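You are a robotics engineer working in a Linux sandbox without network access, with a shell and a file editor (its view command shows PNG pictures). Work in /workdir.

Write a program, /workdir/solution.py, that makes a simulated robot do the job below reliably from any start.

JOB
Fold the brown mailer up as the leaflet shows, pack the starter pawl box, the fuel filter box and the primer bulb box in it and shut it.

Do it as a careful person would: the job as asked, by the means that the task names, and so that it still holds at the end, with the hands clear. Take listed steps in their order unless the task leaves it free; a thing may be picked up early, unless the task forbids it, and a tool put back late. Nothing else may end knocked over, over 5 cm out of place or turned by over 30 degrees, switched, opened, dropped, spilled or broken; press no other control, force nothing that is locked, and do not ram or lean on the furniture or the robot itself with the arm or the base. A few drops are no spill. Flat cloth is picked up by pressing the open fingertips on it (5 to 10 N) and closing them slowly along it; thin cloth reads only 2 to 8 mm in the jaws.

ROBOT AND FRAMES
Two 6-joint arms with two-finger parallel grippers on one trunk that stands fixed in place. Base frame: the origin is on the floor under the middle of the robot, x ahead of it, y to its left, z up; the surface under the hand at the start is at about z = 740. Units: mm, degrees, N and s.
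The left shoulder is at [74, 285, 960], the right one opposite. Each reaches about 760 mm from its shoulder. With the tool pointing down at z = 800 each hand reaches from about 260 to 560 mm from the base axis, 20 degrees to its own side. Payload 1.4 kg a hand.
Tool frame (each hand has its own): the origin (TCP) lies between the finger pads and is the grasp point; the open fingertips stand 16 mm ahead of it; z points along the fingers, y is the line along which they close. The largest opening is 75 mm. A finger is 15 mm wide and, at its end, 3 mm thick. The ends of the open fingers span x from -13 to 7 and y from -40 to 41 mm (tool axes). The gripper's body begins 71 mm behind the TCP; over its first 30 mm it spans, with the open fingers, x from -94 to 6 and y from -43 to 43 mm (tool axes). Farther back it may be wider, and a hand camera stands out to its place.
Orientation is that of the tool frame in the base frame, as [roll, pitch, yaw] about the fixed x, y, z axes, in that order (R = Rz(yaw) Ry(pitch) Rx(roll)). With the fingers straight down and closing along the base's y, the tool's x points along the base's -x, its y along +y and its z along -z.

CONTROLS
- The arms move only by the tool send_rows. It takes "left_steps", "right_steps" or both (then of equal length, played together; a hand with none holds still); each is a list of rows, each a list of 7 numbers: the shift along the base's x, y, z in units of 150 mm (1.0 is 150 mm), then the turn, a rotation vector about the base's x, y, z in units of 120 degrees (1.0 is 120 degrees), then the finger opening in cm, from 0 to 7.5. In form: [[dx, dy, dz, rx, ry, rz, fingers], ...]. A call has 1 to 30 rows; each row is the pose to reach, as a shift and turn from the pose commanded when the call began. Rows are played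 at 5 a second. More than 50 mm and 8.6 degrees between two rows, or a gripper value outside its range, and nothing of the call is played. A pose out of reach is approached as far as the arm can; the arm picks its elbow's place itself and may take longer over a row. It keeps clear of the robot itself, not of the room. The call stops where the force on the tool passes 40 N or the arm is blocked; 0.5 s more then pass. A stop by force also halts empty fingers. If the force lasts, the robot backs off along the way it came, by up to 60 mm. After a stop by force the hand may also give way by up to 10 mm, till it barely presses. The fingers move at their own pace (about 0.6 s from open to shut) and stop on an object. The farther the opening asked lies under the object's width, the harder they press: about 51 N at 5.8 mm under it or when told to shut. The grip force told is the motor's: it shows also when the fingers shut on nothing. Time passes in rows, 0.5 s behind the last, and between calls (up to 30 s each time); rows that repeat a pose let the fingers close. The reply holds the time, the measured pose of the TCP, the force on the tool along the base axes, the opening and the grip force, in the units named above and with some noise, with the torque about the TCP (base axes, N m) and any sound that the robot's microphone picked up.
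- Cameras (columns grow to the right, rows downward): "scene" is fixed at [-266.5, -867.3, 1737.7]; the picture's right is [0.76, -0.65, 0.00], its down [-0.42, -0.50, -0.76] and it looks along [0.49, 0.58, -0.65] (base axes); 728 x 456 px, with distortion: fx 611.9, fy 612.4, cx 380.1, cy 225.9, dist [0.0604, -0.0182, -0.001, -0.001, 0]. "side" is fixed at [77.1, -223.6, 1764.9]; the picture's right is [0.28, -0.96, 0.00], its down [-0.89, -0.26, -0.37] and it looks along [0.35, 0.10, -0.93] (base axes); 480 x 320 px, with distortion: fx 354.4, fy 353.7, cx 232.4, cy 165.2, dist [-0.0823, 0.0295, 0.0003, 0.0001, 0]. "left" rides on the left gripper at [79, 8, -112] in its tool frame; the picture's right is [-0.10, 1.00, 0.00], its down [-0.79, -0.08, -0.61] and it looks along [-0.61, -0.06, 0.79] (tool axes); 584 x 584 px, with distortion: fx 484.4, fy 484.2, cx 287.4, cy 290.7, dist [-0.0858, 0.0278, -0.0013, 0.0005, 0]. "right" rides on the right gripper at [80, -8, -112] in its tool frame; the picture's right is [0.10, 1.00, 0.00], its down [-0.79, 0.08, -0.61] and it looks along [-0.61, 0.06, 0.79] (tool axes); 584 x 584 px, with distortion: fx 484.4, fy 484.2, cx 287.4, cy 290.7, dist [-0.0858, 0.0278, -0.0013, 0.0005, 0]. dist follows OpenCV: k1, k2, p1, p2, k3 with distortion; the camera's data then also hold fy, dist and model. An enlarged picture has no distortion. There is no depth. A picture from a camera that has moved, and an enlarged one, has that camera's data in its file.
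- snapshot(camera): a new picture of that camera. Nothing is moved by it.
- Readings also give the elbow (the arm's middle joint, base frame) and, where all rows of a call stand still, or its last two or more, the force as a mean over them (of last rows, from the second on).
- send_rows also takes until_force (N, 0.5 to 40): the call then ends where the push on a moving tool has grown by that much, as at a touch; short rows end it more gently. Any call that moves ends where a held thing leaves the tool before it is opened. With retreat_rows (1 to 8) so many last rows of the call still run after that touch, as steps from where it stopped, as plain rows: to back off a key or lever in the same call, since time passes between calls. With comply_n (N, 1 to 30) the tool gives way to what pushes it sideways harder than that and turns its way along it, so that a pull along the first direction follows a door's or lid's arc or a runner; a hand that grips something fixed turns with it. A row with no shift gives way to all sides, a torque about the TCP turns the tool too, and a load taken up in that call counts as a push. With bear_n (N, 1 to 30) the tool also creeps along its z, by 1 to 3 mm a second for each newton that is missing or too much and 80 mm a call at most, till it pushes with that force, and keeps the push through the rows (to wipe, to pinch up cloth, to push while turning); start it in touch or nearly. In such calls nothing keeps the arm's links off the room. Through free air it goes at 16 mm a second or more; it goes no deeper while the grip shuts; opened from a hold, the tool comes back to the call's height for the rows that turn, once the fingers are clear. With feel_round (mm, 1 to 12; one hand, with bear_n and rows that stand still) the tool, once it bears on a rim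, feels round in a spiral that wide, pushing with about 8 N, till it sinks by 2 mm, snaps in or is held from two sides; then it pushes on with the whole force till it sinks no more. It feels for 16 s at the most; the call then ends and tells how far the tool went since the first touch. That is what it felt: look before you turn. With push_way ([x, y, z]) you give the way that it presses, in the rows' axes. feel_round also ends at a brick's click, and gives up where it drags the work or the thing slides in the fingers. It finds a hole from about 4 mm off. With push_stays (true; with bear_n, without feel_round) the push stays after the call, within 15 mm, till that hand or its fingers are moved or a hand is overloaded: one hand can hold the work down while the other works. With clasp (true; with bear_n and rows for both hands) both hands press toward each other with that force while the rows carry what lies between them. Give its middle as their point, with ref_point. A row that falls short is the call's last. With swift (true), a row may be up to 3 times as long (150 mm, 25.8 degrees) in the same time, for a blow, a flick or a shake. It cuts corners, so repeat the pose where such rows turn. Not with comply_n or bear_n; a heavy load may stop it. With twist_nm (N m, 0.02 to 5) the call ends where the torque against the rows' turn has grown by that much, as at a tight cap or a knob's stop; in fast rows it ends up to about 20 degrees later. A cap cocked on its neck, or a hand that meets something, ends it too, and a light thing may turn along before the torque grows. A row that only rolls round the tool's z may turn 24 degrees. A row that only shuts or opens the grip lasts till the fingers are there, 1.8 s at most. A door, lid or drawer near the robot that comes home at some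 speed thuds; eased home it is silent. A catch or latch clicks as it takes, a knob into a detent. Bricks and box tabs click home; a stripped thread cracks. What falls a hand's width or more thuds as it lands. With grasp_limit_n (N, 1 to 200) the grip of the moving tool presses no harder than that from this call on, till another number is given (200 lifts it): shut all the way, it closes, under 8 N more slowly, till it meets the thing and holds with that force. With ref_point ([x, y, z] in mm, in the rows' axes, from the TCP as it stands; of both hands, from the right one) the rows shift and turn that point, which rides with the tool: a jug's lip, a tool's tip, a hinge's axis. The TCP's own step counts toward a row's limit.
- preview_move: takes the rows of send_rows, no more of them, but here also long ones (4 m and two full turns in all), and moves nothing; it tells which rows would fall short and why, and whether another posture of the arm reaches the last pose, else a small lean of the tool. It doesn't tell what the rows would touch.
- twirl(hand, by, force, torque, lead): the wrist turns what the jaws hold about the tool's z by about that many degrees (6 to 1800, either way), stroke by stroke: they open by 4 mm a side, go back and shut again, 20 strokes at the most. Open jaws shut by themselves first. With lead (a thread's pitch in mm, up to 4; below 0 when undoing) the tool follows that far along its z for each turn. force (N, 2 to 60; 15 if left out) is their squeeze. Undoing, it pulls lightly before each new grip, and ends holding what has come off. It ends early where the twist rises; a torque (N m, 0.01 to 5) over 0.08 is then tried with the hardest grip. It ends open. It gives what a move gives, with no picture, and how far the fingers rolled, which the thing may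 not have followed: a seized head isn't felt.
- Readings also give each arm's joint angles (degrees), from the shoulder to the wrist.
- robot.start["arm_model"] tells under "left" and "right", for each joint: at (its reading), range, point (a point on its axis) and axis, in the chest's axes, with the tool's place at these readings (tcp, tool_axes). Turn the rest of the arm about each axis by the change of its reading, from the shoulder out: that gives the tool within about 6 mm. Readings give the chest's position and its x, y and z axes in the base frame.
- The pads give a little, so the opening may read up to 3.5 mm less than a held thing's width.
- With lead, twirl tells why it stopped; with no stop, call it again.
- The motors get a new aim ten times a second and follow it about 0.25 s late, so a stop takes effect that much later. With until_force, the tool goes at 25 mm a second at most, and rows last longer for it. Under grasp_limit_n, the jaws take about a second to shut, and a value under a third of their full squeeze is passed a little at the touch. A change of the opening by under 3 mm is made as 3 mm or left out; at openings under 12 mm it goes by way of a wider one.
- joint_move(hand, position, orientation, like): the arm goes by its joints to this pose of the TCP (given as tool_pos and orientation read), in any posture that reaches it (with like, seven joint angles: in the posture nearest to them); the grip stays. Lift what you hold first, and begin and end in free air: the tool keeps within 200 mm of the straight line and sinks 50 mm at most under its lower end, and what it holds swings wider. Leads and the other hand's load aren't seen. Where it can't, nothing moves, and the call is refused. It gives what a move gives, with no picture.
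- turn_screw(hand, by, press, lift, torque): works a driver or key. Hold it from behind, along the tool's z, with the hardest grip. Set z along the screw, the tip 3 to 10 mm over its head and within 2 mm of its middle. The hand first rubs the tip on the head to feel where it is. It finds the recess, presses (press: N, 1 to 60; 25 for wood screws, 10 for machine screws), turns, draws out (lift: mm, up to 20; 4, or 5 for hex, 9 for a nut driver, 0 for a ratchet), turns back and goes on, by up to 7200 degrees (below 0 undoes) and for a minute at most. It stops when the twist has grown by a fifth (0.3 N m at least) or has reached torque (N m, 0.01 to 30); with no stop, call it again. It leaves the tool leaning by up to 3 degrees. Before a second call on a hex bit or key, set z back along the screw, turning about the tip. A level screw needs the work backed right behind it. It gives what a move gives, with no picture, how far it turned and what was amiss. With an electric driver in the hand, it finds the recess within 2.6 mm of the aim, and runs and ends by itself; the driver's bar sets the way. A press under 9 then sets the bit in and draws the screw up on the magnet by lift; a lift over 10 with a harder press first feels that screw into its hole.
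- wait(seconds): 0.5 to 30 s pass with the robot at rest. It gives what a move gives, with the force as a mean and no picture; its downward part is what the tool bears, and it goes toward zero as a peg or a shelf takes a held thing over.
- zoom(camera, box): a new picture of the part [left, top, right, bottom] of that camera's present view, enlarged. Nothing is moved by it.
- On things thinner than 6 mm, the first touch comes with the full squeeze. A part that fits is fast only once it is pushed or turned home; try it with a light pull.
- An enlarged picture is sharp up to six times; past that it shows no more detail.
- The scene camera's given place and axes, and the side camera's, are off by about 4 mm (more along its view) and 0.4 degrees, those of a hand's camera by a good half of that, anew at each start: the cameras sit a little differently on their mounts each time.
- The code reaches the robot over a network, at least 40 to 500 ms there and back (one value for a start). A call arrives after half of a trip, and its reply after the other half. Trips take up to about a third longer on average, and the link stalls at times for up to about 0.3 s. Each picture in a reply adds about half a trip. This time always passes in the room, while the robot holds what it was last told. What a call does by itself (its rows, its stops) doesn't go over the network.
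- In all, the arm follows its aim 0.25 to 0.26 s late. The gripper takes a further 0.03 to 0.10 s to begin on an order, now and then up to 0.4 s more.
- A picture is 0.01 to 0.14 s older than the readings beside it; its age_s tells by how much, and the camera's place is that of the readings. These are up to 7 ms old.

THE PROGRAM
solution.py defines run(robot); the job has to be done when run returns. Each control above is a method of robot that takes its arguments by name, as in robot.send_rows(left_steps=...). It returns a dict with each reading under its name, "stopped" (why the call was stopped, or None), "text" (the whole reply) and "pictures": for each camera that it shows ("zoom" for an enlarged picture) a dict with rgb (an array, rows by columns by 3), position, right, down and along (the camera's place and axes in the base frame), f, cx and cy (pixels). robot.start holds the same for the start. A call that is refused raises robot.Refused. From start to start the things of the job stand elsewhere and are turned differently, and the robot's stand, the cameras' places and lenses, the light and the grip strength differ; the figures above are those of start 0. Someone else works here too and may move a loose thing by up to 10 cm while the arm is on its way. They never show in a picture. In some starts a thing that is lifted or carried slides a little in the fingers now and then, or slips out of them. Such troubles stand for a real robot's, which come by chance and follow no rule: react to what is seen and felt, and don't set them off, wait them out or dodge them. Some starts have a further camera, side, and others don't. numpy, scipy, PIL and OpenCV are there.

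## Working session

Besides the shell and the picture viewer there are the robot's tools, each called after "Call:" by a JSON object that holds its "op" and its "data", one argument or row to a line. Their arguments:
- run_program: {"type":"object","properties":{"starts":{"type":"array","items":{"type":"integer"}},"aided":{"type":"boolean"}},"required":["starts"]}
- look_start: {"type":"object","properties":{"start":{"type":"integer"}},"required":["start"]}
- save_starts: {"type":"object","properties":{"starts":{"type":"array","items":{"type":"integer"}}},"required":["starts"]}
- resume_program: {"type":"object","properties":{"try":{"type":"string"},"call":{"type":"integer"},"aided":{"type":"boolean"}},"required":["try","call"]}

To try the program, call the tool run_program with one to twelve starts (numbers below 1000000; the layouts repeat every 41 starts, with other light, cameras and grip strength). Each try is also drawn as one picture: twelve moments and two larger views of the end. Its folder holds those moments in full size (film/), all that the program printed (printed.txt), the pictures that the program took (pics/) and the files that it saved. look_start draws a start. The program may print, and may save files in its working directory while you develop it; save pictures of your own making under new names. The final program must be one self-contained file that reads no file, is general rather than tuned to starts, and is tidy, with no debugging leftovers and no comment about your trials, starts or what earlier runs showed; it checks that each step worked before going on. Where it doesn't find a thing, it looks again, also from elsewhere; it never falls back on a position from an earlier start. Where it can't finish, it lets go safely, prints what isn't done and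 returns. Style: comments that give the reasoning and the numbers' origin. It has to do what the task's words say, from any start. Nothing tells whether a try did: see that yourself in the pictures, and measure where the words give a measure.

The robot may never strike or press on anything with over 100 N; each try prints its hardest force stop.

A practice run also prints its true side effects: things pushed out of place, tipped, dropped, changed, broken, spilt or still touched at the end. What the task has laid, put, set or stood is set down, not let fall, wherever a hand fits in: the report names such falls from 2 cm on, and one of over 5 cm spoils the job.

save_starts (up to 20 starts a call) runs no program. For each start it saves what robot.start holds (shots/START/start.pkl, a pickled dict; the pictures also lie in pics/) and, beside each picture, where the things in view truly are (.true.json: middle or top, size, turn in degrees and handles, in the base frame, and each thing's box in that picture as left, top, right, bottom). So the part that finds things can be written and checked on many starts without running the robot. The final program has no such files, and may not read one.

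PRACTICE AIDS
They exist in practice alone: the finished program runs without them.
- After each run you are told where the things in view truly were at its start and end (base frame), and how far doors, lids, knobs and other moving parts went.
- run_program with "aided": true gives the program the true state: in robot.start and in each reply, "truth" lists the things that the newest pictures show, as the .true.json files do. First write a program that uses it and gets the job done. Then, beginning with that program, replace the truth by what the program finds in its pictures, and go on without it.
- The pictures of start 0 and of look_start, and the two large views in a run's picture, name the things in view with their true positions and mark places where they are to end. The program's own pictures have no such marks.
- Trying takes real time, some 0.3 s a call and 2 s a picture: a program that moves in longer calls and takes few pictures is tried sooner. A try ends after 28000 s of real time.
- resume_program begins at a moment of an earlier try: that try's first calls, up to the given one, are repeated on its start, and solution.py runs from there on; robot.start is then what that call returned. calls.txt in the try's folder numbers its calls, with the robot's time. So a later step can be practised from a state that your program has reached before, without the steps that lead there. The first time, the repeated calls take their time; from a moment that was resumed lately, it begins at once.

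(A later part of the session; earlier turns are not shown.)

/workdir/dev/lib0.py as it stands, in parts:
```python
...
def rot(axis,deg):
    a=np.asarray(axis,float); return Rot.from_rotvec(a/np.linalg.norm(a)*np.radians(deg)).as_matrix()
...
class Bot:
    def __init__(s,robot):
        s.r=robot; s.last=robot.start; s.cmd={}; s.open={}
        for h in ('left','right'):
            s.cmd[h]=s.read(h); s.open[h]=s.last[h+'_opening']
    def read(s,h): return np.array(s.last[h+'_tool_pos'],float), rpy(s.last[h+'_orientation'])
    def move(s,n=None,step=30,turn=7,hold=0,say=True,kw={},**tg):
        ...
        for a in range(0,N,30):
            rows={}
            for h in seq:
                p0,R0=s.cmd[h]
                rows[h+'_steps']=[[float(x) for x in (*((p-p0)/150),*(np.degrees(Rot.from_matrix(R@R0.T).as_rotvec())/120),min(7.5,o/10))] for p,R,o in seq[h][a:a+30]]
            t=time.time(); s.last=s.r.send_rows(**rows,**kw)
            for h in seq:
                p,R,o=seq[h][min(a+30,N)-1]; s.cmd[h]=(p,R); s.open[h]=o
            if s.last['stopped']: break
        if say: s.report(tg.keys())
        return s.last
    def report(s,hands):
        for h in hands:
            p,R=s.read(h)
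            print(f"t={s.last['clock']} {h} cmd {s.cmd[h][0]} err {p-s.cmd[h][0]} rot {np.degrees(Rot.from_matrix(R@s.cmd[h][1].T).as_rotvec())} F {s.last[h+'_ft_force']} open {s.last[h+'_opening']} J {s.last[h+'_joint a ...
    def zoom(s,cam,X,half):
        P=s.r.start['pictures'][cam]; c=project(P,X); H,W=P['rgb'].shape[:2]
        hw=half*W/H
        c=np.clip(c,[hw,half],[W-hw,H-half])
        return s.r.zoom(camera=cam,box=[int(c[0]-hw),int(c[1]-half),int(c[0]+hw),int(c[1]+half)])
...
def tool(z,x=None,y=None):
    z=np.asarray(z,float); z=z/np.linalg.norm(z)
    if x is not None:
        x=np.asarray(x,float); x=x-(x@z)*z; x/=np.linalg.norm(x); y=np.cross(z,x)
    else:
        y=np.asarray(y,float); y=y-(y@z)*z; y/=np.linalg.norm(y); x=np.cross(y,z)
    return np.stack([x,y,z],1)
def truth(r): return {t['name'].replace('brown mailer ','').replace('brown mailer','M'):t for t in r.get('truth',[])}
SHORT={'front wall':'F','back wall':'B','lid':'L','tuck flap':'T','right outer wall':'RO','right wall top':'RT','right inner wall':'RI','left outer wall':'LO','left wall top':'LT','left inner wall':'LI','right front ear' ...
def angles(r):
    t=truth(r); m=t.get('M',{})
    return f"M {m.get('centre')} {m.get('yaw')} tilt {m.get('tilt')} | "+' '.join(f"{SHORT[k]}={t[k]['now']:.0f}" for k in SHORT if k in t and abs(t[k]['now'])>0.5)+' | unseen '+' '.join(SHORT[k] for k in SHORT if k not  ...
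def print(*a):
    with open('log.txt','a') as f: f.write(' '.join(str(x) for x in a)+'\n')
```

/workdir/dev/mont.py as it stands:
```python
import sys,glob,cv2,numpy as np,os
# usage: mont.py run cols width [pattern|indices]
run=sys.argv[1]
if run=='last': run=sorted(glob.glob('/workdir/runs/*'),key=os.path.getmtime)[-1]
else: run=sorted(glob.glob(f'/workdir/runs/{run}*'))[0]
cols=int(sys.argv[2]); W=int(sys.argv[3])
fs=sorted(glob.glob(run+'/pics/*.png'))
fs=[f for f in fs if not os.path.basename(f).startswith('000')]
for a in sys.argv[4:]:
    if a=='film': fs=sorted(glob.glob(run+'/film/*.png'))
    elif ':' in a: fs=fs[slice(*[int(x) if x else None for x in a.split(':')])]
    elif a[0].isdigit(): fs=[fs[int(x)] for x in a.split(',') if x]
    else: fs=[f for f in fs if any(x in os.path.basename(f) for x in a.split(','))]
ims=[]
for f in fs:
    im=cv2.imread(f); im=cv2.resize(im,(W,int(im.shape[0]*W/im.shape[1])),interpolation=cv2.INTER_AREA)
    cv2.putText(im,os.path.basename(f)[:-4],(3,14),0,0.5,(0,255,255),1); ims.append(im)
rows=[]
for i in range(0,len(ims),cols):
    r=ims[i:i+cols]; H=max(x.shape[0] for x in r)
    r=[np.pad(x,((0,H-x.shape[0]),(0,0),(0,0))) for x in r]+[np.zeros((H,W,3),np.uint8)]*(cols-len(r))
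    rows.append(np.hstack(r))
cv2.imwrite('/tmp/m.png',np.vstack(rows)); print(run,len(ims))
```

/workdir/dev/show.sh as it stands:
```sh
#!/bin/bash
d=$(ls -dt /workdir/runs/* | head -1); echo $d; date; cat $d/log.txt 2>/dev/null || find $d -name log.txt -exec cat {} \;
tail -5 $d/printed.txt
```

```bash
cd /workdir; dev/show.sh | sed 's/ J \[.*//; s/| unseen.*//'; python3 dev/mont.py last 2 560 zoom
```

```text
/workdir/runs/007_start19
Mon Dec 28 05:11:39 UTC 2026
tilt 8
t=9.4 left cmd [434.5  16.6 714.5] err [ 3.  -0.8 48.3] rot [ 0.3 -0.7  0.6] F [-6.9, 6.0, 20.5] open 0.0
t=9.4 right cmd [316.4 -43.8 757.7] err [ -2.7 -52.  130.6] rot [  5.4   6.5 -83.1] F [0.7, -0.2, 1.0] open 70.0
t=10.8 right cmd [331.3 -38.1 758.7] err [ -6.2 -52.  125.4] rot [  4.9   6.6 -82.6] F [-2.4, -0.8, -1.7] open 70.0
t=11.9 left cmd [415.9   9.4 714.5] err [18.7  9.6 52.8] rot [0.7 0.4 1.1] F [1.3, 0.2, 0.7] open 0.0
t=11.9 right cmd [349.1 -31.3 758.7] err [-25.1 -59.5 128. ] rot [  3.7   6.9 -82.6] F [1.9, 0.3, 1.0] open 70.0
M [396.0, 21.0, 742.0] -69.0 tilt 0 |  
t=13.2 right cmd [349.1 -31.3 765.7] err [-25.4 -58.8 122.8] rot [  3.7   6.9 -82.5] F [-2.5, -1.5, -1.1] open 70.0
M [396.0, 21.0, 742.0] -69.0 tilt 0 |  
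t=14.2 right cmd [349.1 -31.3 770.7] err [-24.2 -58.5 120.9] rot [  3.7   6.9 -82.5] F [-0.4, -0.3, -0.1] open 70.0
M [396.0, 21.0, 742.0] -69.0 tilt 0 |  
t=15.3 right cmd [349.1 -31.3 775.7] err [-24.5 -59.  119.5] rot [  3.5   6.9 -82.6] F [-0.3, 0.0, -0.8] open 70.0
M [396.0, 21.0, 742.0] -69.0 tilt 0 |  
t=16.3 right cmd [349.1 -31.3 780.7] err [-25.6 -60.2 117.7] rot [  3.2   7.  -82.7] F [0.2, -0.5, -0.9] open 70.0
M [396.0, 21.0, 741.0] -69.0 tilt 0 |  
t=17.4 right cmd [349.1 -31.3 788.7] err [-25.4 -60.  118.2] rot [  3.3   6.9 -82.6] F [0.6, 1.5, -0.8] open 70.0
M [396.0, 21.0, 741.0] -69.0 tilt 0 |  
t=18.4 right cmd [351.9 -30.2 798.7] err [-26.1 -60.1 119.3] rot [  3.4   6.9 -82.6] F [-0.5, -0.1, -0.3] open 70.0
M [396.0, 21.0, 741.0] -69.0 tilt 0 |  
M [396.0, 21.0, 741.0] -69.0 tilt 0 |  
tilt 20
t=25.3 left cmd [434.5  16.6 714.5] err [23.1  3.6 58.2] rot [-0.  -1.3  1. ] F [-0.4, -0.6, 1.0] open 0.0
t=25.3 right cmd [298.5 -50.7 758.9] err [-23.  -57.7 132. ] rot [ 20.7  13.4 -79.2] F [-0.1, 0.4, 1.6] open 40.0
t=26.7 right cmd [313.5 -45.  759.9] err [-26.8 -58.5 127.7] rot [ 20.3  13.3 -79.4] F [-1.7, -1.4, -0.4] open 40.0
t=28.6 left cmd [415.9   9.4 714.5] err [33.1  8.4 53.3] rot [ 0.3 -2.3  1.1] F [4.4, -1.0, 2.6] open 0.0
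t=28.6 right cmd [331.2 -38.1 759.9] err [-25.1 -58.1 127.4] rot [ 20.7  13.  -79.2] F [-2.5, -1.2, -0.9] open 40.0
M [395.0, 20.0, 741.0] -69.0 tilt 0 |  
t=29.8 right cmd [331.2 -38.1 766.9] err [-25.  -58.6 124.2] rot [ 20.3  13.  -79.3] F [-2.0, -1.0, -1.3] open 40.0
M [394.0, 20.0, 742.0] -69.0 tilt 0 |  
t=30.9 right cmd [331.2 -38.1 771.9] err [-25.  -59.  122.9] rot [ 20.1  13.  -79.4] F [0.2, 0.6, -1.1] open 40.0
M [394.0, 20.0, 742.0] -69.0 tilt 0 |  
t=31.9 right cmd [331.2 -38.1 776.9] err [-25.2 -59.3 121.1] rot [ 19.6  13.  -79.5] F [-0.6, 0.4, -1.1] open 40.0
M [394.0, 20.0, 742.0] -69.0 tilt 0 |  
t=33.0 right cmd [331.2 -38.1 781.9] err [-25.9 -59.8 119.1] rot [ 19.2  13.2 -79.4] F [-0.6, 0.5, -1.1] open 40.0
M [394.0, 20.0, 742.0] -69.0 tilt 0 |  
t=34.0 right cmd [331.2 -38.1 789.9] err [-25.4 -59.5 120.4] rot [ 19.3  13.2 -79.4] F [0.5, 0.6, -1.9] open 40.0
M [394.0, 19.0, 742.0] -69.0 tilt 0 |  
t=35.1 right cmd [334.  -37.1 799.9] err [-25.6 -58.8 120.5] rot [ 19.4  13.1 -79.4] F [0.0, 0.3, -2.2] open 40.0
M [394.0, 19.0, 742.0] -69.0 tilt 0 |  
M [394.0, 19.0, 742.0] -69.0 tilt 0 |  
tilt 45
t=42.5 left cmd [432.5  14.6 714.5] err [24.1  4.4 56.5] rot [ 0.2 -1.4  1. ] F [-0.5, 0.5, 1.5] open 0.0
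t=42.5 right cmd [283.4 -57.7 758.9] err [-23.  -58.8 129.4] rot [ 49.9  24.3 -62.1] F [-0.2, -1.7, 0.8] open 30.0
t=44.0 right cmd [298.4 -52.  759.9] err [-26.9 -63.4 122.1] rot [ 48.7  24.1 -62.7] F [-1.5, -0.5, -1.0] open 30.0
t=45.9 left cmd [413.9   7.4 714.5] err [34.7  8.7 53.6] rot [ 0.  -2.6  1. ] F [3.6, -0.7, 0.4] open 0.0
t=45.9 right cmd [316.1 -45.2 759.9] err [-27.  -62.4 125.3] rot [ 49.2  24.  -62.6] F [-1.8, -0.8, -0.2] open 30.0
M [392.0, 18.0, 742.0] -70.0 tilt 0 |  
t=47.1 right cmd [316.1 -45.2 766.9] err [-24.9 -60.6 123. ] rot [ 49.4  23.9 -62.5] F [-0.3, -1.2, -1.1] open 30.0
M [392.0, 18.0, 742.0] -70.0 tilt 0 |  
t=48.2 right cmd [316.1 -45.2 771.9] err [-25.  -60.8 120.1] rot [ 49.   24.  -62.6] F [-0.6, 0.6, -1.9] open 30.0
M [391.0, 18.0, 742.0] -70.0 tilt 0 |  
t=49.2 right cmd [316.1 -45.2 776.9] err [-25.  -60.8 120.2] rot [ 49.   24.  -62.6] F [-0.1, 1.3, -1.5] open 30.0
M [391.0, 18.0, 742.0] -70.0 tilt 0 |  
t=50.2 right cmd [316.1 -45.2 781.9] err [-24.6 -60.  121. ] rot [ 49.   24.  -62.6] F [0.2, 0.9, -2.6] open 30.0
M [391.0, 18.0, 742.0] -70.0 tilt 0 |  
t=51.3 right cmd [316.1 -45.2 789.9] err [-24.5 -60.4 120.4] rot [ 49.   24.  -62.6] F [0.3, 0.5, -0.8] open 30.0
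M [391.0, 18.0, 742.0] -70.0 tilt 0 |  
t=52.4 right cmd [318.9 -44.1 799.9] err [-24.6 -59.4 120.9] rot [ 48.9  24.1 -62.5] F [-0.4, 0.6, -1.4] open 30.0
M [391.0, 18.0, 742.0] -70.0 tilt 0 |  
M [391.0, 18.0, 742.0] -70.0 tilt 0 |  
/workdir/runs/007_start19 6
```

View /tmp/m.png

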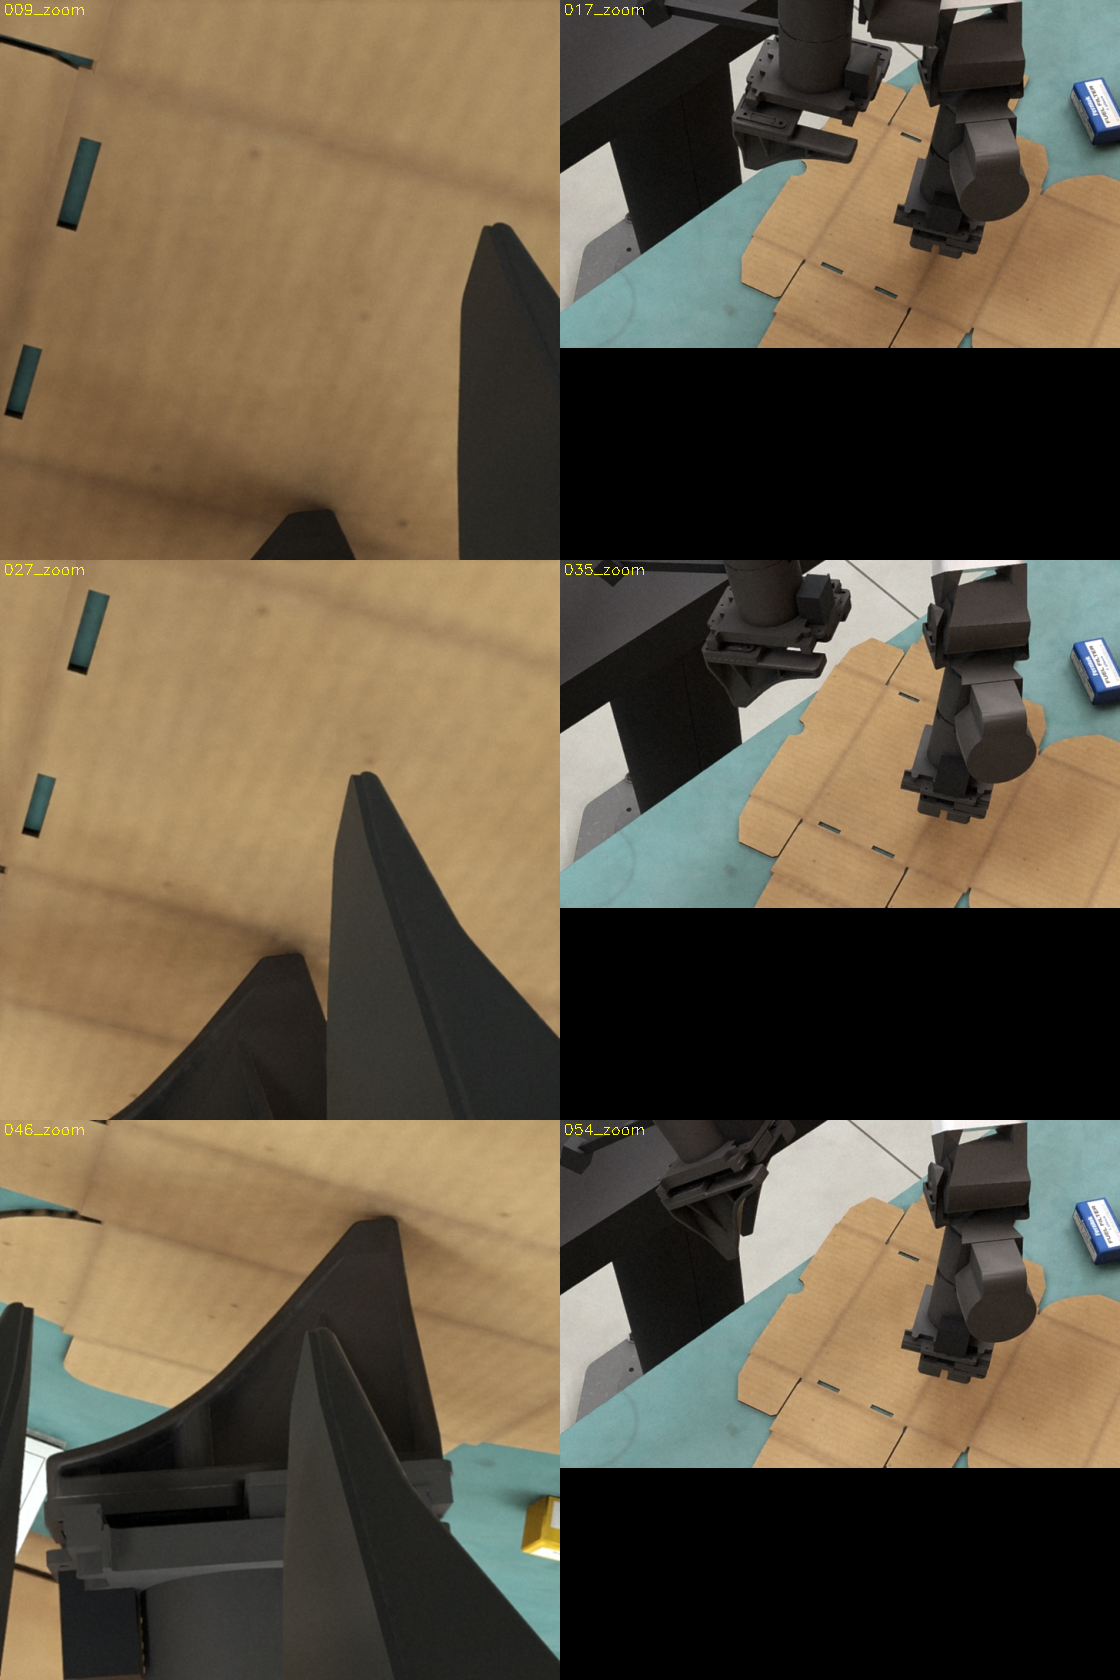

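```bash
cd /workdir; grep -o "stop .*" runs/007_start19/log.txt | sort | uniq -c; cat > /tmp/e.py <<'EOF'
def extra(r):
    keys=('clock','left_','right_','chest','left joints','right joints')
    print('   >>',r['stopped'],[l for l in r['text'].split('\n') if not l.startswith(keys)])
def run(robot):
    b=Bot(robot)
    def frame():
        m=truth(b.last)['M']; c=np.array(m['centre'][:2]+[740.]); M=rot([0,0,1],m['yaw'])
        return M,(lambda u,v,z: c+M@np.array([u,v,z],float))
    M,W=frame()
    RL=M@tool([0.35,0.0,-1],x=[-1,-0.3,0])
    tipL=lambda P,R: P-R@[-2,0,16]
    extra(b.move(left=(tipL(W(25,35,100),RL),RL,0)))
    extra(b.move(left=(tipL(W(25,35,20),RL),)))
    for z in (-5,-10,-15,-20,-25,-30,-40):
        extra(b.move(left=(tipL(W(25,35,z),RL),),step=8))
        b.last=robot.wait(seconds=1); b.report(['left'])
    extra(b.move(left=(tipL(W(25,35,-40),RL),),step=8))
    th=np.radians(8);o=70
    RR=M@tool([0,np.sin(th),-np.cos(th)],x=[1,0,0])
    sy=-1 if (RR[:,1]@M[:,1])>0 else 1
    tipR=lambda P,R: P-R@[-2,sy*o/2,16]
    extra(b.move(right=(tipR(W(30,-130,60),RR),RR,o)))
EOF
cat dev/lib0.py /tmp/e.py > solution.py
```

```text
     31 stop None
      2 stop stopped in row 3 (left hand): the arm was blocked (forearm on the other arm); the commanded pose is now the measured one
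```

Call:
{"op": "run_program", "data": {
  "starts": [19],
  "aided": true
}}

```text
start 19: the program ran to its end; ended at 27 s after 18 calls; force stops 0; side effects: order is still touched; picture: runs/008_start19/film.png
truly, at the start (base frame, mm): brown mailer middle [396.0, 21.0, 741.0], turned -69.0 degrees; starter pawl box middle [591.0, 289.0, 751.0], turned 116.0 degrees; brown mailer inside top [400.0, 22.0, 743.0], turned -69.0 degrees; fuel filter box middle [448.0, 266.0, 752.0], turned 152.0 degrees; primer bulb box middle [362.0, -325.0, 750.0], turned 146.0 degrees; brown mailer right front ear middle [357.0, -122.0, 741.0], turned to -0.0 degrees (shut 90.0, open 0.0); brown mailer front wall middle [314.0, -10.0, 741.0], turned to 0.0 degrees (shut 90.0, open 0.0); brown mailer right outer wall middle [442.0, -101.0, 741.0], turned to -0.0 degrees (shut 90.0, open 0.0); brown mailer right wall top middle [454.0, -133.0, 741.0], turned to 0.0 degrees (shut 90.0, open 0.0); brown mailer right inner wall middle [466.0, -165.0, 741.0], turned to 0.0 degrees (shut 90.0, open 0.0); brown mailer right back ear middle [519.0, -61.0, 741.0], turned to 0.0 degrees (shut 90.0, open 0.0); brown mailer left front ear middle [273.0, 103.0, 741.0], turned to -0.0 degrees (shut 90.0, open 0.0); brown mailer back wall middle [478.0, 52.0, 741.0], turned to -0.0 degrees (shut 90.0, open 0.0); brown mailer left outer wall middle [350.0, 143.0, 741.0], turned to -0.0 degrees (shut 90.0, open 0.0); brown mailer left inner wall middle [326.0, 207.0, 741.0], turned to 0.0 degrees (shut 90.0, open 0.0); brown mailer left wall top middle [338.0, 175.0, 741.0], turned to 0.0 degrees (shut 90.0, open 0.0)
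truly, at the end (base frame, mm): brown mailer middle [396.0, 21.0, 741.0], turned -69.0 degrees; starter pawl box middle [591.0, 289.0, 751.0], turned 116.0 degrees; brown mailer inside top [400.0, 22.0, 743.0], turned -69.0 degrees; fuel filter box middle [448.0, 266.0, 752.0], turned 152.0 degrees; primer bulb box middle [362.0, -325.0, 750.0], turned 146.0 degrees; brown mailer back wall middle [479.0, 52.0, 741.0], turned to 0.0 degrees (shut 90.0, open 0.0); brown mailer right back ear middle [520.0, -61.0, 741.0], turned to 0.0 degrees (shut 90.0, open 0.0); brown mailer lid middle [559.0, 82.0, 741.0], turned to -0.0 degrees (shut 90.0, open 0.0); brown mailer right outer wall middle [442.0, -101.0, 742.0], turned to 0.0 degrees (shut 90.0, open 0.0); brown mailer left back ear middle [435.0, 164.0, 741.0], turned to 0.0 degrees (shut 90.0, open 0.0); brown mailer front wall middle [314.0, -10.0, 742.0], turned to -0.0 degrees (shut 90.0, open 0.0); brown mailer left outer wall middle [350.0, 142.0, 742.0], turned to 0.0 degrees (shut 90.0, open 0.0); brown mailer right lid wing middle [599.0, -21.0, 741.0], turned to 0.0 degrees (shut 90.0, open 0.0); brown mailer right front ear middle [357.0, -122.0, 742.0], turned to -0.0 degrees (shut 90.0, open 0.0); brown mailer right wall top middle [454.0, -134.0, 742.0], turned to -0.0 degrees (shut 90.0, open 0.0); brown mailer left lid wing middle [521.0, 186.0, 741.0], turned to 0.0 degrees (shut 90.0, open 0.0)
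truly, parts that move: brown mailer right front ear turns from 90 (shut) to 0 (open) degrees: -0 at the start, -0 to -0 on the way, -0 at the end; brown mailer front wall turns from 90 (shut) to 0 (open) degrees: 0 at the start, 0 to 0 on the way, -0 at the end; brown mailer right outer wall turns from 90 (shut) to 0 (open) degrees: -0 at the start, -0 to -0 on the way, 0 at the end; brown mailer right wall top turns from 90 (shut) to 0 (open) degrees: 0 at the start, 0 to 0 on the way, -0 at the end; brown mailer right inner wall turns from 90 (shut) to 0 (open) degrees: 0 at the start, 0 to 0 on the way, 0 at the end; brown mailer right back ear turns from 90 (shut) to 0 (open) degrees: 0 at the start, 0 to 0 on the way, 0 at the end; brown mailer left front ear turns from 90 (shut) to 0 (open) degrees: -0 at the start, -0 to -0 on the way, -0 at the end; brown mailer back wall turns from 90 (shut) to 0 (open) degrees: -0 at the start, -0 to -0 on the way, 0 at the end
```

```bash
cd /workdir; dev/show.sh | sed 's/ J \[.*\]//; s/| unseen.*//'
```

```text
/workdir/runs/008_start19
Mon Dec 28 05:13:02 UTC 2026
t=4.2 left cmd [434.5  16.6 854.5] err [0.3 3.3 4.8] rot [-0.1 -0.9  1. ] F [-4.8, 4.0, -0.7] open 0.0 stop None
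   >> None []
t=5.5 left cmd [434.5  16.6 774.5] err [2.1 1.6 8.4] rot [ 0.1 -0.7  0.8] F [-0.1, -0.7, 1.3] open 0.0 stop None
   >> None []
t=6.9 left cmd [434.5  16.6 749.5] err [ 3.3  0.4 16.7] rot [ 0.1 -0.8  0.8] F [0.5, 0.9, 5.3] open 0.0 stop None
   >> None []
t=8.6 left cmd [434.5  16.6 749.5] err [ 3.3  0.4 16.6] rot [ 0.1 -0.8  0.8] F [-0.5, 1.6, 6.0] open 0.0 stop None
t=9.4 left cmd [434.5  16.6 744.5] err [ 2.8 -0.1 20.9] rot [ 0.1 -0.7  0.7] F [-3.2, 2.8, 8.6] open 0.0 stop None
   >> None []
t=11.0 left cmd [434.5  16.6 744.5] err [ 3.5  0.6 21.1] rot [ 0.1 -0.8  0.8] F [-3.3, 2.0, 8.2] open 0.0 stop None
t=11.9 left cmd [434.5  16.6 739.5] err [ 3.4  0.3 25.7] rot [ 0.1 -0.8  0.8] F [-2.3, 1.5, 9.1] open 0.0 stop None
   >> None []
t=13.5 left cmd [434.5  16.6 739.5] err [ 3.4  0.3 25.7] rot [ 0.1 -0.8  0.8] F [-1.8, 1.2, 9.6] open 0.0 stop None
t=14.4 left cmd [434.5  16.6 734.5] err [ 2.8  0.4 30.1] rot [ 0.1 -0.8  0.8] F [-3.5, 3.4, 11.1] open 0.0 stop None
   >> None []
t=16.0 left cmd [434.5  16.6 734.5] err [ 2.8  0.4 30.2] rot [ 0.1 -0.8  0.8] F [-4.5, 3.8, 11.8] open 0.0 stop None
t=16.9 left cmd [434.5  16.6 729.5] err [ 3.1  0.7 34.6] rot [ 0.1 -0.8  0.8] F [-4.8, 3.5, 13.4] open 0.0 stop None
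   >> None []
t=18.5 left cmd [434.5  16.6 729.5] err [ 3.1  0.7 34.6] rot [ 0.1 -0.8  0.8] F [-4.9, 3.2, 13.8] open 0.0 stop None
t=19.3 left cmd [434.5  16.6 724.5] err [ 3.3  0.3 39.3] rot [ 0.1 -0.7  0.8] F [-5.9, 4.4, 15.3] open 0.0 stop None
   >> None []
t=21.0 left cmd [434.5  16.6 724.5] err [ 3.3  0.3 39.3] rot [ 0.1 -0.7  0.8] F [-6.4, 4.8, 15.6] open 0.0 stop None
t=22.0 left cmd [434.5  16.6 714.5] err [ 3.6  0.7 48.3] rot [ 0.1 -0.7  0.9] F [-7.5, 5.0, 20.4] open 0.0 stop None
   >> None []
t=23.6 left cmd [434.5  16.6 714.5] err [ 3.3  0.3 48.4] rot [ 0.1 -0.6  0.9] F [-7.1, 4.8, 20.4] open 0.0 stop None
t=24.5 left cmd [434.5  16.6 714.5] err [ 3.3  0.3 48.4] rot [ 0.1 -0.6  0.9] F [-7.1, 5.1, 20.4] open 0.0 stop None
   >> None []
t=27.1 right cmd [316.4 -43.8 820.7] err [ -0.3 -27.5  72.5] rot [  3.5   3.3 -44.3] F [-0.7, -2.0, 0.2] open 70.0 stop None
   >> None ['right hand out of reach, approached as far as the arm can: row 10 (row 10: the arm would meet the other arm; short by 4.0 mm and 2.0 degrees)']
```

```bash
cd /workdir; python3 - <<'EOF'
s=open('dev/lib0.py').read()
s=s.replace("""            if s.last['stopped']: break
""","""            notes=[l for l in s.last['text'].split('\\n') if not l.startswith(('clock','left_','right_','chest','left joints','right joints'))]
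            if notes: print('  NOTE',notes)
            if s.last['stopped'] or any('out of reach' in l for l in notes):
                for h in ('left','right'):
                    if (s.last['stopped'] and h in seq) or any(l.startswith(h+' hand out') for l in notes): s.cmd[h]=s.read(h)
                break
""")
s=s.replace("""print(f"t={s.last['clock']} {h} cmd {s.cmd[h][0]} err {p-s.cmd[h][0]} rot {np.degrees(Rot.from_matrix(R@s.cmd[h][1].T).as_rotvec())} F {s.last[h+'_ft_force']} open {s.last[h+'_opening']} J {s.last[h+'_joint angles']} stop {s.last['stopped']}")""",
"""print(f"{s.last['clock']} {h[0]} err {s.M.T@(p-s.cmd[h][0])} F {s.M.T@s.last[h+'_ft_force']} o {s.last[h+'_opening']}", angles(s.last) if 'truth' in s.last else '')""")
s=s.replace("s.r=robot;","s.r=robot; s.M=np.eye(3);")
s=s.replace("""+' | unseen '+' '.join(SHORT[k] for k in SHORT if k not in t)""","""+' ?'+','.join(SHORT[k] for k in SHORT if k not in t)""")
s=s.replace("""f"M {m.get('centre')} {m.get('yaw')} tilt {m.get('tilt')} | \"""","""f"M {[int(x) for x in m.get('centre',[])]} {m.get('yaw')} t{m.get('tilt')} | \"""")
s+='''
def frame(b):
    m=truth(b.last)['M']; c=np.array(m['centre'][:2]+[740.]); M=rot([0,0,1],m['yaw']); b.M=M
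    return M,(lambda u,v,z: c+M@np.array([u,v,z],float))
def tip(P,R,y=0): return P-R@[0,y,16]
'''
open('dev/lib0.py','w').write(s)
EOF
cat > /tmp/e.py <<'EOF'
def run(robot):
    b=Bot(robot)
    M,W=frame(b)
    RL=M@tool([0.3,0.0,-1],x=[-1,-0.7,0])
    b.move(left=(tip(W(0,0,100),RL),RL,0),say=0)
    for tilt,o in ((10,50),(30,30),(55,50)):
        M,W=frame(b)
        th=np.radians(tilt)
        RR=M@tool([-np.sin(th),0,-np.cos(th)],x=[0,-1,0])
        sy=1 if (RR[:,1]@M[:,0])>0 else -1
        tipR=lambda P: tip(P,RR,sy*o/2)
        print('tilt',tilt)
        b.move(right=(tipR(W(245,0,60)),RR,o),say=0)
        b.move(left=(tip(W(0,0,20),RL),),right=(tipR(W(245,0,20)),),say=0)
        b.move(left=(tip(W(0,0,-35),RL),),right=(tipR(W(245,0,-4)),),step=8)
        robot.snapshot(camera='scene')
        r=b.move(right=(tipR(W(226,0,-3)),),hold=2)
        r=b.move(left=(tip(W(15,0,-35),RL),),right=(tipR(W(208,0,-3)),),n=4,hold=2)
        b.zoom('right',tipR(W(245,0,0)),0) if 0 else robot.zoom(camera='right',box=[140,140,340,340])
        for u,z in ((208,5),(208,10),(208,15),(208,20),(208,28),(208,38)):
            r=b.move(right=(tipR(W(u,0,z)),),hold=1)
        r=b.zoom('scene',W(170,0,40),70)
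        b.move(right=(tipR(W(260,0,70)),),say=0)
        r=b.move(left=(tip(W(0,0,30),RL),))
EOF
cat dev/lib0.py /tmp/e.py > solution.py
```

```text
(no output)
```

Call:
{"op": "run_program", "data": {
  "starts": [19],
  "aided": true
}}

```text
start 19: the program ran to its end; ended at 56 s after 49 calls; force stops 0; side effects: none; picture: runs/009_start19/film.png
truly, at the start (base frame, mm): brown mailer middle [396.0, 21.0, 741.0], turned -69.0 degrees; starter pawl box middle [591.0, 289.0, 751.0], turned 116.0 degrees; brown mailer inside top [400.0, 22.0, 743.0], turned -69.0 degrees; fuel filter box middle [448.0, 266.0, 752.0], turned 152.0 degrees; primer bulb box middle [362.0, -325.0, 750.0], turned 146.0 degrees; brown mailer right front ear middle [357.0, -122.0, 741.0], turned to -0.0 degrees (shut 90.0, open 0.0); brown mailer front wall middle [314.0, -10.0, 741.0], turned to 0.0 degrees (shut 90.0, open 0.0); brown mailer right outer wall middle [442.0, -101.0, 741.0], turned to -0.0 degrees (shut 90.0, open 0.0); brown mailer right wall top middle [454.0, -133.0, 741.0], turned to 0.0 degrees (shut 90.0, open 0.0); brown mailer right inner wall middle [466.0, -165.0, 741.0], turned to 0.0 degrees (shut 90.0, open 0.0); brown mailer right back ear middle [519.0, -61.0, 741.0], turned to 0.0 degrees (shut 90.0, open 0.0); brown mailer left front ear middle [273.0, 103.0, 741.0], turned to -0.0 degrees (shut 90.0, open 0.0); brown mailer back wall middle [478.0, 52.0, 741.0], turned to -0.0 degrees (shut 90.0, open 0.0); brown mailer left outer wall middle [350.0, 143.0, 741.0], turned to -0.0 degrees (shut 90.0, open 0.0); brown mailer left inner wall middle [326.0, 207.0, 741.0], turned to 0.0 degrees (shut 90.0, open 0.0);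 brown mailer left wall top middle [338.0, 175.0, 741.0], turned to 0.0 degrees (shut 90.0, open 0.0)
truly, at the end (base frame, mm): brown mailer middle [395.0, 22.0, 742.0], turned -69.0 degrees; starter pawl box middle [591.0, 289.0, 751.0], turned 116.0 degrees; brown mailer inside top [398.0, 23.0, 743.0], turned -69.0 degrees; fuel filter box middle [448.0, 266.0, 752.0], turned 152.0 degrees; primer bulb box middle [362.0, -325.0, 750.0], turned 146.0 degrees; brown mailer back wall middle [477.0, 53.0, 742.0], turned to -0.0 degrees (shut 90.0, open 0.0); brown mailer front wall middle [312.0, -9.0, 742.0], turned to 0.0 degrees (shut 90.0, open 0.0); brown mailer right inner wall middle [464.0, -165.0, 743.0], turned to 1.1 degrees (shut 90.0, open 0.0); brown mailer left outer wall middle [349.0, 143.0, 742.0], turned to 0.0 degrees (shut 90.0, open 0.0); brown mailer right wall top middle [452.0, -133.0, 742.0], turned to 1.2 degrees (shut 90.0, open 0.0); brown mailer left back ear middle [434.0, 164.0, 742.0], turned to 0.0 degrees (shut 90.0, open 0.0); brown mailer left front ear middle [271.0, 104.0, 742.0], turned to 0.0 degrees (shut 90.0, open 0.0); brown mailer left wall top middle [337.0, 176.0, 742.0], turned to -0.0 degrees (shut 90.0, open 0.0); brown mailer right outer wall middle [440.0, -100.0, 742.0], turned to 0.2 degrees (shut 90.0, open 0.0); brown mailer right back ear middle [518.0, -60.0, 742.0], turned to 0.0 degrees (shut 90.0, open 0.0); brown mailer lid middle [558.0, 83.0, 742.0], turned to -0.0 degrees (shut 90.0, open 0.0)
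truly, parts that move: brown mailer right front ear turns from 90 (shut) to 0 (open) degrees: -0 at the start, -0 to -0 on the way, 0 at the end; brown mailer front wall turns from 90 (shut) to 0 (open) degrees: 0 at the start, 0 to 0 on the way, 0 at the end; brown mailer right outer wall turns from 90 (shut) to 0 (open) degrees: -0 at the start, -0 to 6.4 on the way, 0.2 at the end; brown mailer right wall top turns from 90 (shut) to 0 (open) degrees: 0 at the start, 0 to 3.8 on the way, 1.2 at the end; brown mailer right inner wall turns from 90 (shut) to 0 (open) degrees: 0 at the start, 0 to 3.3 on the way, 1.1 at the end; brown mailer right back ear turns from 90 (shut) to 0 (open) degrees: 0 at the start, 0 to 0 on the way, 0 at the end; brown mailer left front ear turns from 90 (shut) to 0 (open) degrees: -0 at the start, -0 to -0 on the way, 0 at the end; brown mailer back wall turns from 90 (shut) to 0 (open) degrees: -0 at the start, -0 to -0 on the way, -0 at the end
```

```bash
cd /workdir; dev/show.sh; python3 dev/mont.py last 3 500 zoom 0,2,4,1,3,5
```

```text
/workdir/runs/009_start19
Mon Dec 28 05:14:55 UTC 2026
tilt 10
9.9 l err [ 1.4  2.9 42.4] F [-6.9 -4.3 20.1] o 0.0 M [396, 21, 741] -69.0 t0 |  ?L,T,LI,Rw,Lw
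9.9 r err [0.9 2.7 7.8] F [-0.9 -2.4  1.1] o 50.0 M [396, 21, 741] -69.0 t0 |  ?L,T,LI,Rw,Lw
11.3 r err [5.3 1.4 3.5] F [0.8 0.6 0.4] o 50.0 M [396, 21, 741] -69.0 t0 |  ?L,T,LI,Rw,Lw
13.2 l err [-11.6   2.9  41.7] F [-7.6 -2.1 19.6] o 0.0 M [396, 21, 741] -69.0 t0 |  ?L,T,LI,Rw,Lw
13.2 r err [16.5  2.2  1.7] F [2.7 3.6 2.6] o 50.2 M [396, 21, 741] -69.0 t0 |  ?L,T,LI,Rw,Lw
14.4 r err [14.7  1.3 -5.6] F [ 2.5  2.3 -1.3] o 50.2 M [396, 21, 741] -69.0 t0 |  ?L,T,LI,Rw,Lw
15.5 r err [ 14.5   1.  -10.2] F [ 3.6  2.7 -1.4] o 50.2 M [396, 21, 741] -69.0 t0 |  ?L,T,LI,Rw,Lw
16.5 r err [ 14.6   1.  -11.4] F [ 2.9  1.2 -1. ] o 50.2 M [396, 21, 741] -69.0 t0 | RO=2 ?L,T,LI,Rw,Lw
17.6 r err [ 14.3   0.8 -10.6] F [ 3.4  1.1 -1. ] o 50.2 M [396, 21, 741] -69.0 t0 | RO=3 RT=1 RI=1 ?L,T,LI,Rw,Lw
18.6 r err [ 14.1   0.2 -11.3] F [ 2.6  1.4 -1.7] o 50.0 M [396, 21, 741] -69.0 t0 | RO=5 RT=3 RI=2 ?L,T,LI,Rw,Lw
19.7 r err [  4.9  -6.2 -11.2] F [ 0.1 -0.1 -1.3] o 50.0 M [396, 21, 741] -69.0 t0 | RT=1 RI=1 ?L,T,LI,Rw,Lw
22.4 l err [-4.6  0.9 -8.6] F [ 0.5  1.3 -1.3] o 0.0 M [395, 21, 742] -69.0 t0 | RT=1 RI=1 ?L,T,LI,Rw,Lw
tilt 30
26.9 l err [ 2.5  3.6 42.5] F [-4.6 -2.5 19. ] o 0.0 M [395, 21, 741] -69.0 t0 | RT=1 RI=1 ?L,T,LI,Rw,Lw
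26.9 r err [0.5 3.1 8.2] F [-1.5 -3.5  0.6] o 30.0 M [395, 21, 741] -69.0 t0 | RT=1 RI=1 ?L,T,LI,Rw,Lw
28.4 r err [14.4  3.3  6.1] F [4.6 3.1 3.3] o 30.0 M [395, 21, 741] -69.0 t0 | RT=1 RI=1 ?L,T,LI,Rw,Lw
30.2 l err [-10.8   3.6  41.8] F [-8.1 -2.1 19.7] o 0.0 M [395, 21, 741] -69.0 t0 | RT=1 RI=1 ?L,T,LI,Rw,Lw
30.2 r err [18.2  4.3  6.1] F [4.3 3.1 3.5] o 30.0 M [395, 21, 741] -69.0 t0 | RT=1 RI=1 ?L,T,LI,Rw,Lw
31.5 r err [15.7  4.2 -1.3] F [ 5.1  5.3 -0.7] o 30.2 M [395, 21, 741] -69.0 t0 | RT=1 RI=1 ?L,T,LI,Rw,Lw
32.5 r err [15.6  4.  -6.2] F [4.1 3.5 0.4] o 30.2 M [395, 21, 741] -69.0 t0 | RT=1 RI=1 ?L,T,LI,Rw,Lw
33.5 r err [ 15.6   4.  -10.8] F [ 3.9  3.5 -1.5] o 30.2 M [395, 21, 741] -69.0 t0 | RT=1 RI=1 ?L,T,LI,Rw,Lw
34.6 r err [ 15.8   3.9 -11.1] F [ 3.1  3.3 -0.6] o 30.2 M [395, 21, 741] -69.0 t0 | RO=2 RT=1 RI=1 ?L,T,LI,Rw,Lw
35.6 r err [ 15.1   2.9 -12.2] F [ 1.8 -1.9 -0.7] o 30.2 M [395, 21, 741] -69.0 t0 | RO=4 RT=2 RI=2 ?L,T,LI,Rw,Lw
36.7 r err [ 14.    1.  -13.8] F [ 1.8  1.4 -1.3] o 30.0 M [395, 21, 741] -69.0 t0 | RO=6 RT=4 RI=3 ?L,T,LI,Rw,Lw
39.4 l err [-5.  -0.3 -9.3] F [ 2.9  1.6 -1.9] o 0.0 M [395, 21, 742] -69.0 t0 | RI=1 ?T,LI,RFe,Rw,Lw
tilt 55
  NOTE ['right hand out of reach, approached as far as the arm can: row 2 (row 2: joint 4 at its end (1 is at the shoulder); short by 2.0 mm and 5.0 degrees)']
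43.5 l err [ 2.6  3.9 42.4] F [-7.  -4.2 20. ] o 0.0 M [395, 21, 741] -69.0 t0 | RI=1 ?L,T,LI,Rw,Lw
43.5 r err [ 3.5 -1.   5.9] F [ 2.  -1.3  3.8] o 50.0 M [395, 21, 741] -69.0 t0 | RI=1 ?L,T,LI,Rw,Lw
45.0 r err [19.3 -0.4  4.8] F [ 4.9 -1.2  5.5] o 50.0 M [395, 21, 741] -69.0 t0 | RI=1 ?L,T,LI,Rw,Lw
46.9 l err [-10.8   3.5  41.8] F [-7.9 -1.1 20.1] o 0.0 M [395, 21, 741] -69.0 t0 | RI=1 ?L,T,LI,Rw,Lw
46.9 r err [18.7  2.2  5.1] F [5.4 3.7 4.3] o 50.0 M [395, 21, 741] -69.0 t0 | RI=1 ?L,T,LI,Rw,Lw
48.1 r err [ 8.5  1.5 -2.4] F [1.6 2.6 1.5] o 50.0 M [395, 21, 741] -69.0 t0 |  ?L,T,LI,Rw,Lw
49.1 r err [ 8.4  1.5 -7.2] F [3.  3.8 1. ] o 50.0 M [395, 21, 741] -69.0 t0 |  ?L,T,LI,Rw,Lw
50.2 r err [  8.4   1.5 -11.9] F [ 2.9  3.5 -0.9] o 50.0 M [395, 21, 741] -69.0 t0 |  ?L,T,LI,Rw,Lw
51.2 r err [  8.5   1.3 -16. ] F [ 1.4  2.2 -1.9] o 50.0 M [395, 21, 741] -69.0 t0 |  ?L,T,LI,Rw,Lw
52.3 r err [  8.3   0.3 -16.1] F [ 2.3  1.4 -1.6] o 50.0 M [395, 21, 741] -69.0 t0 | RO=3 RT=1 RI=1 ?L,T,LI,Rw,Lw
53.3 r err [  3.3  -5.9 -15.5] F [ 0.5  1.1 -1.4] o 50.0 M [395, 21, 741] -69.0 t0 | RT=1 RI=1 ?L,T,LI,Rw,Lw
56.0 l err [-4.2  0.5 -6. ] F [ 4.   3.2 -2. ] o 0.0 M [395, 22, 742] -69.0 t0 | RT=1 RI=1 ?T,LI,RFe,Rw,Lw
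/workdir/runs/009_start19 6
```

View /tmp/m.png

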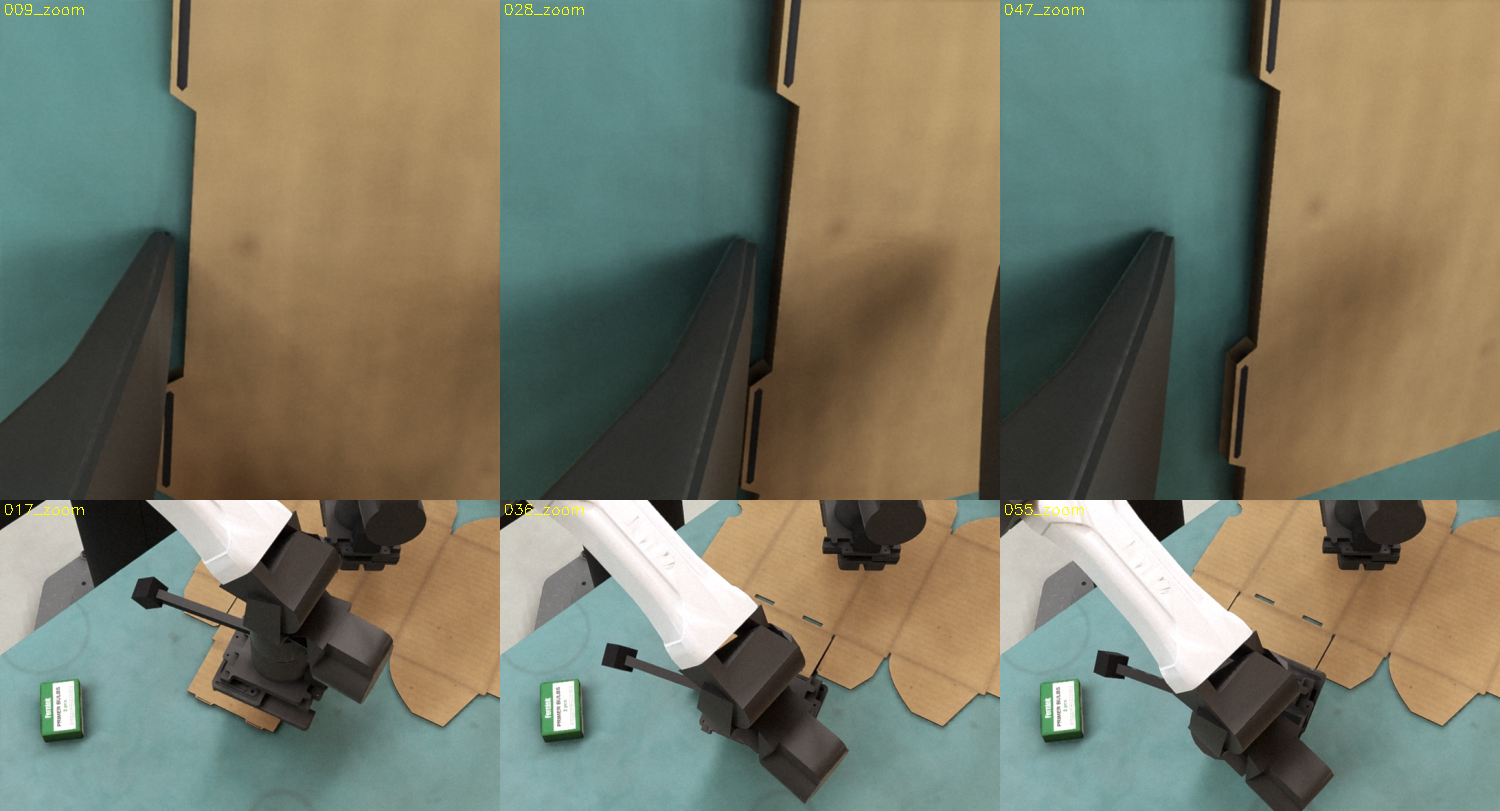

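```bash
cd /workdir; cat > /tmp/e.py <<'EOF'
def run(robot):
    b=Bot(robot)
    M,W=frame(b)
    RL=M@tool([0.3,0.0,-1],x=[-1,-0.7,0])
    b.move(left=(tip(W(-30,0,100),RL),RL,0),say=0)
    tilt,o=25,50
    th=np.radians(tilt)
    RR=M@tool([-np.sin(th),0,-np.cos(th)],x=[0,-1,0])
    sy=1 if (RR[:,1]@M[:,0])>0 else -1
    tipR=lambda P: tip(P,RR,sy*o/2)
    b.move(right=(tipR(W(245,0,60)),RR,o),say=0)
    b.move(left=(tip(W(-30,0,20),RL),),right=(tipR(W(245,0,20)),),say=0)
    b.move(left=(tip(W(-30,0,-35),RL),),right=(tipR(W(245,0,-6)),),step=8)
    robot.snapshot(camera='scene')
    r=b.move(right=(tipR(W(226,0,-5)),),hold=2)
    r=b.move(left=(tip(W(-10,0,-35),RL),),right=(tipR(W(195,0,-5)),),n=4,hold=2)
    for u,z in ((195,25),(190,45),(180,65),(165,85),(150,100)):
        r=b.move(right=(tipR(W(u,0,z)),),n=2)
    robot.snapshot(camera='right')
    b.move(right=(tipR(W(260,0,90)),))
    b.last=robot.wait(seconds=5); b.report(['right'])
    robot.snapshot(camera='right')
    b.move(right=(tipR(W(255,0,0)),))
    for u,z in ((200,0),(180,30),(150,50),(120,70),(90,75)):
        r=b.move(right=(tipR(W(u,0,z)),),step=15)
    robot.snapshot(camera='right')
    b.move(right=(tipR(W(260,0,90)),))
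    for i in range(3):
        b.last=robot.wait(seconds=10); b.report(['right'])
    robot.snapshot(camera='right')
EOF
cat dev/lib0.py /tmp/e.py > solution.py
```

```text
(no output)
```

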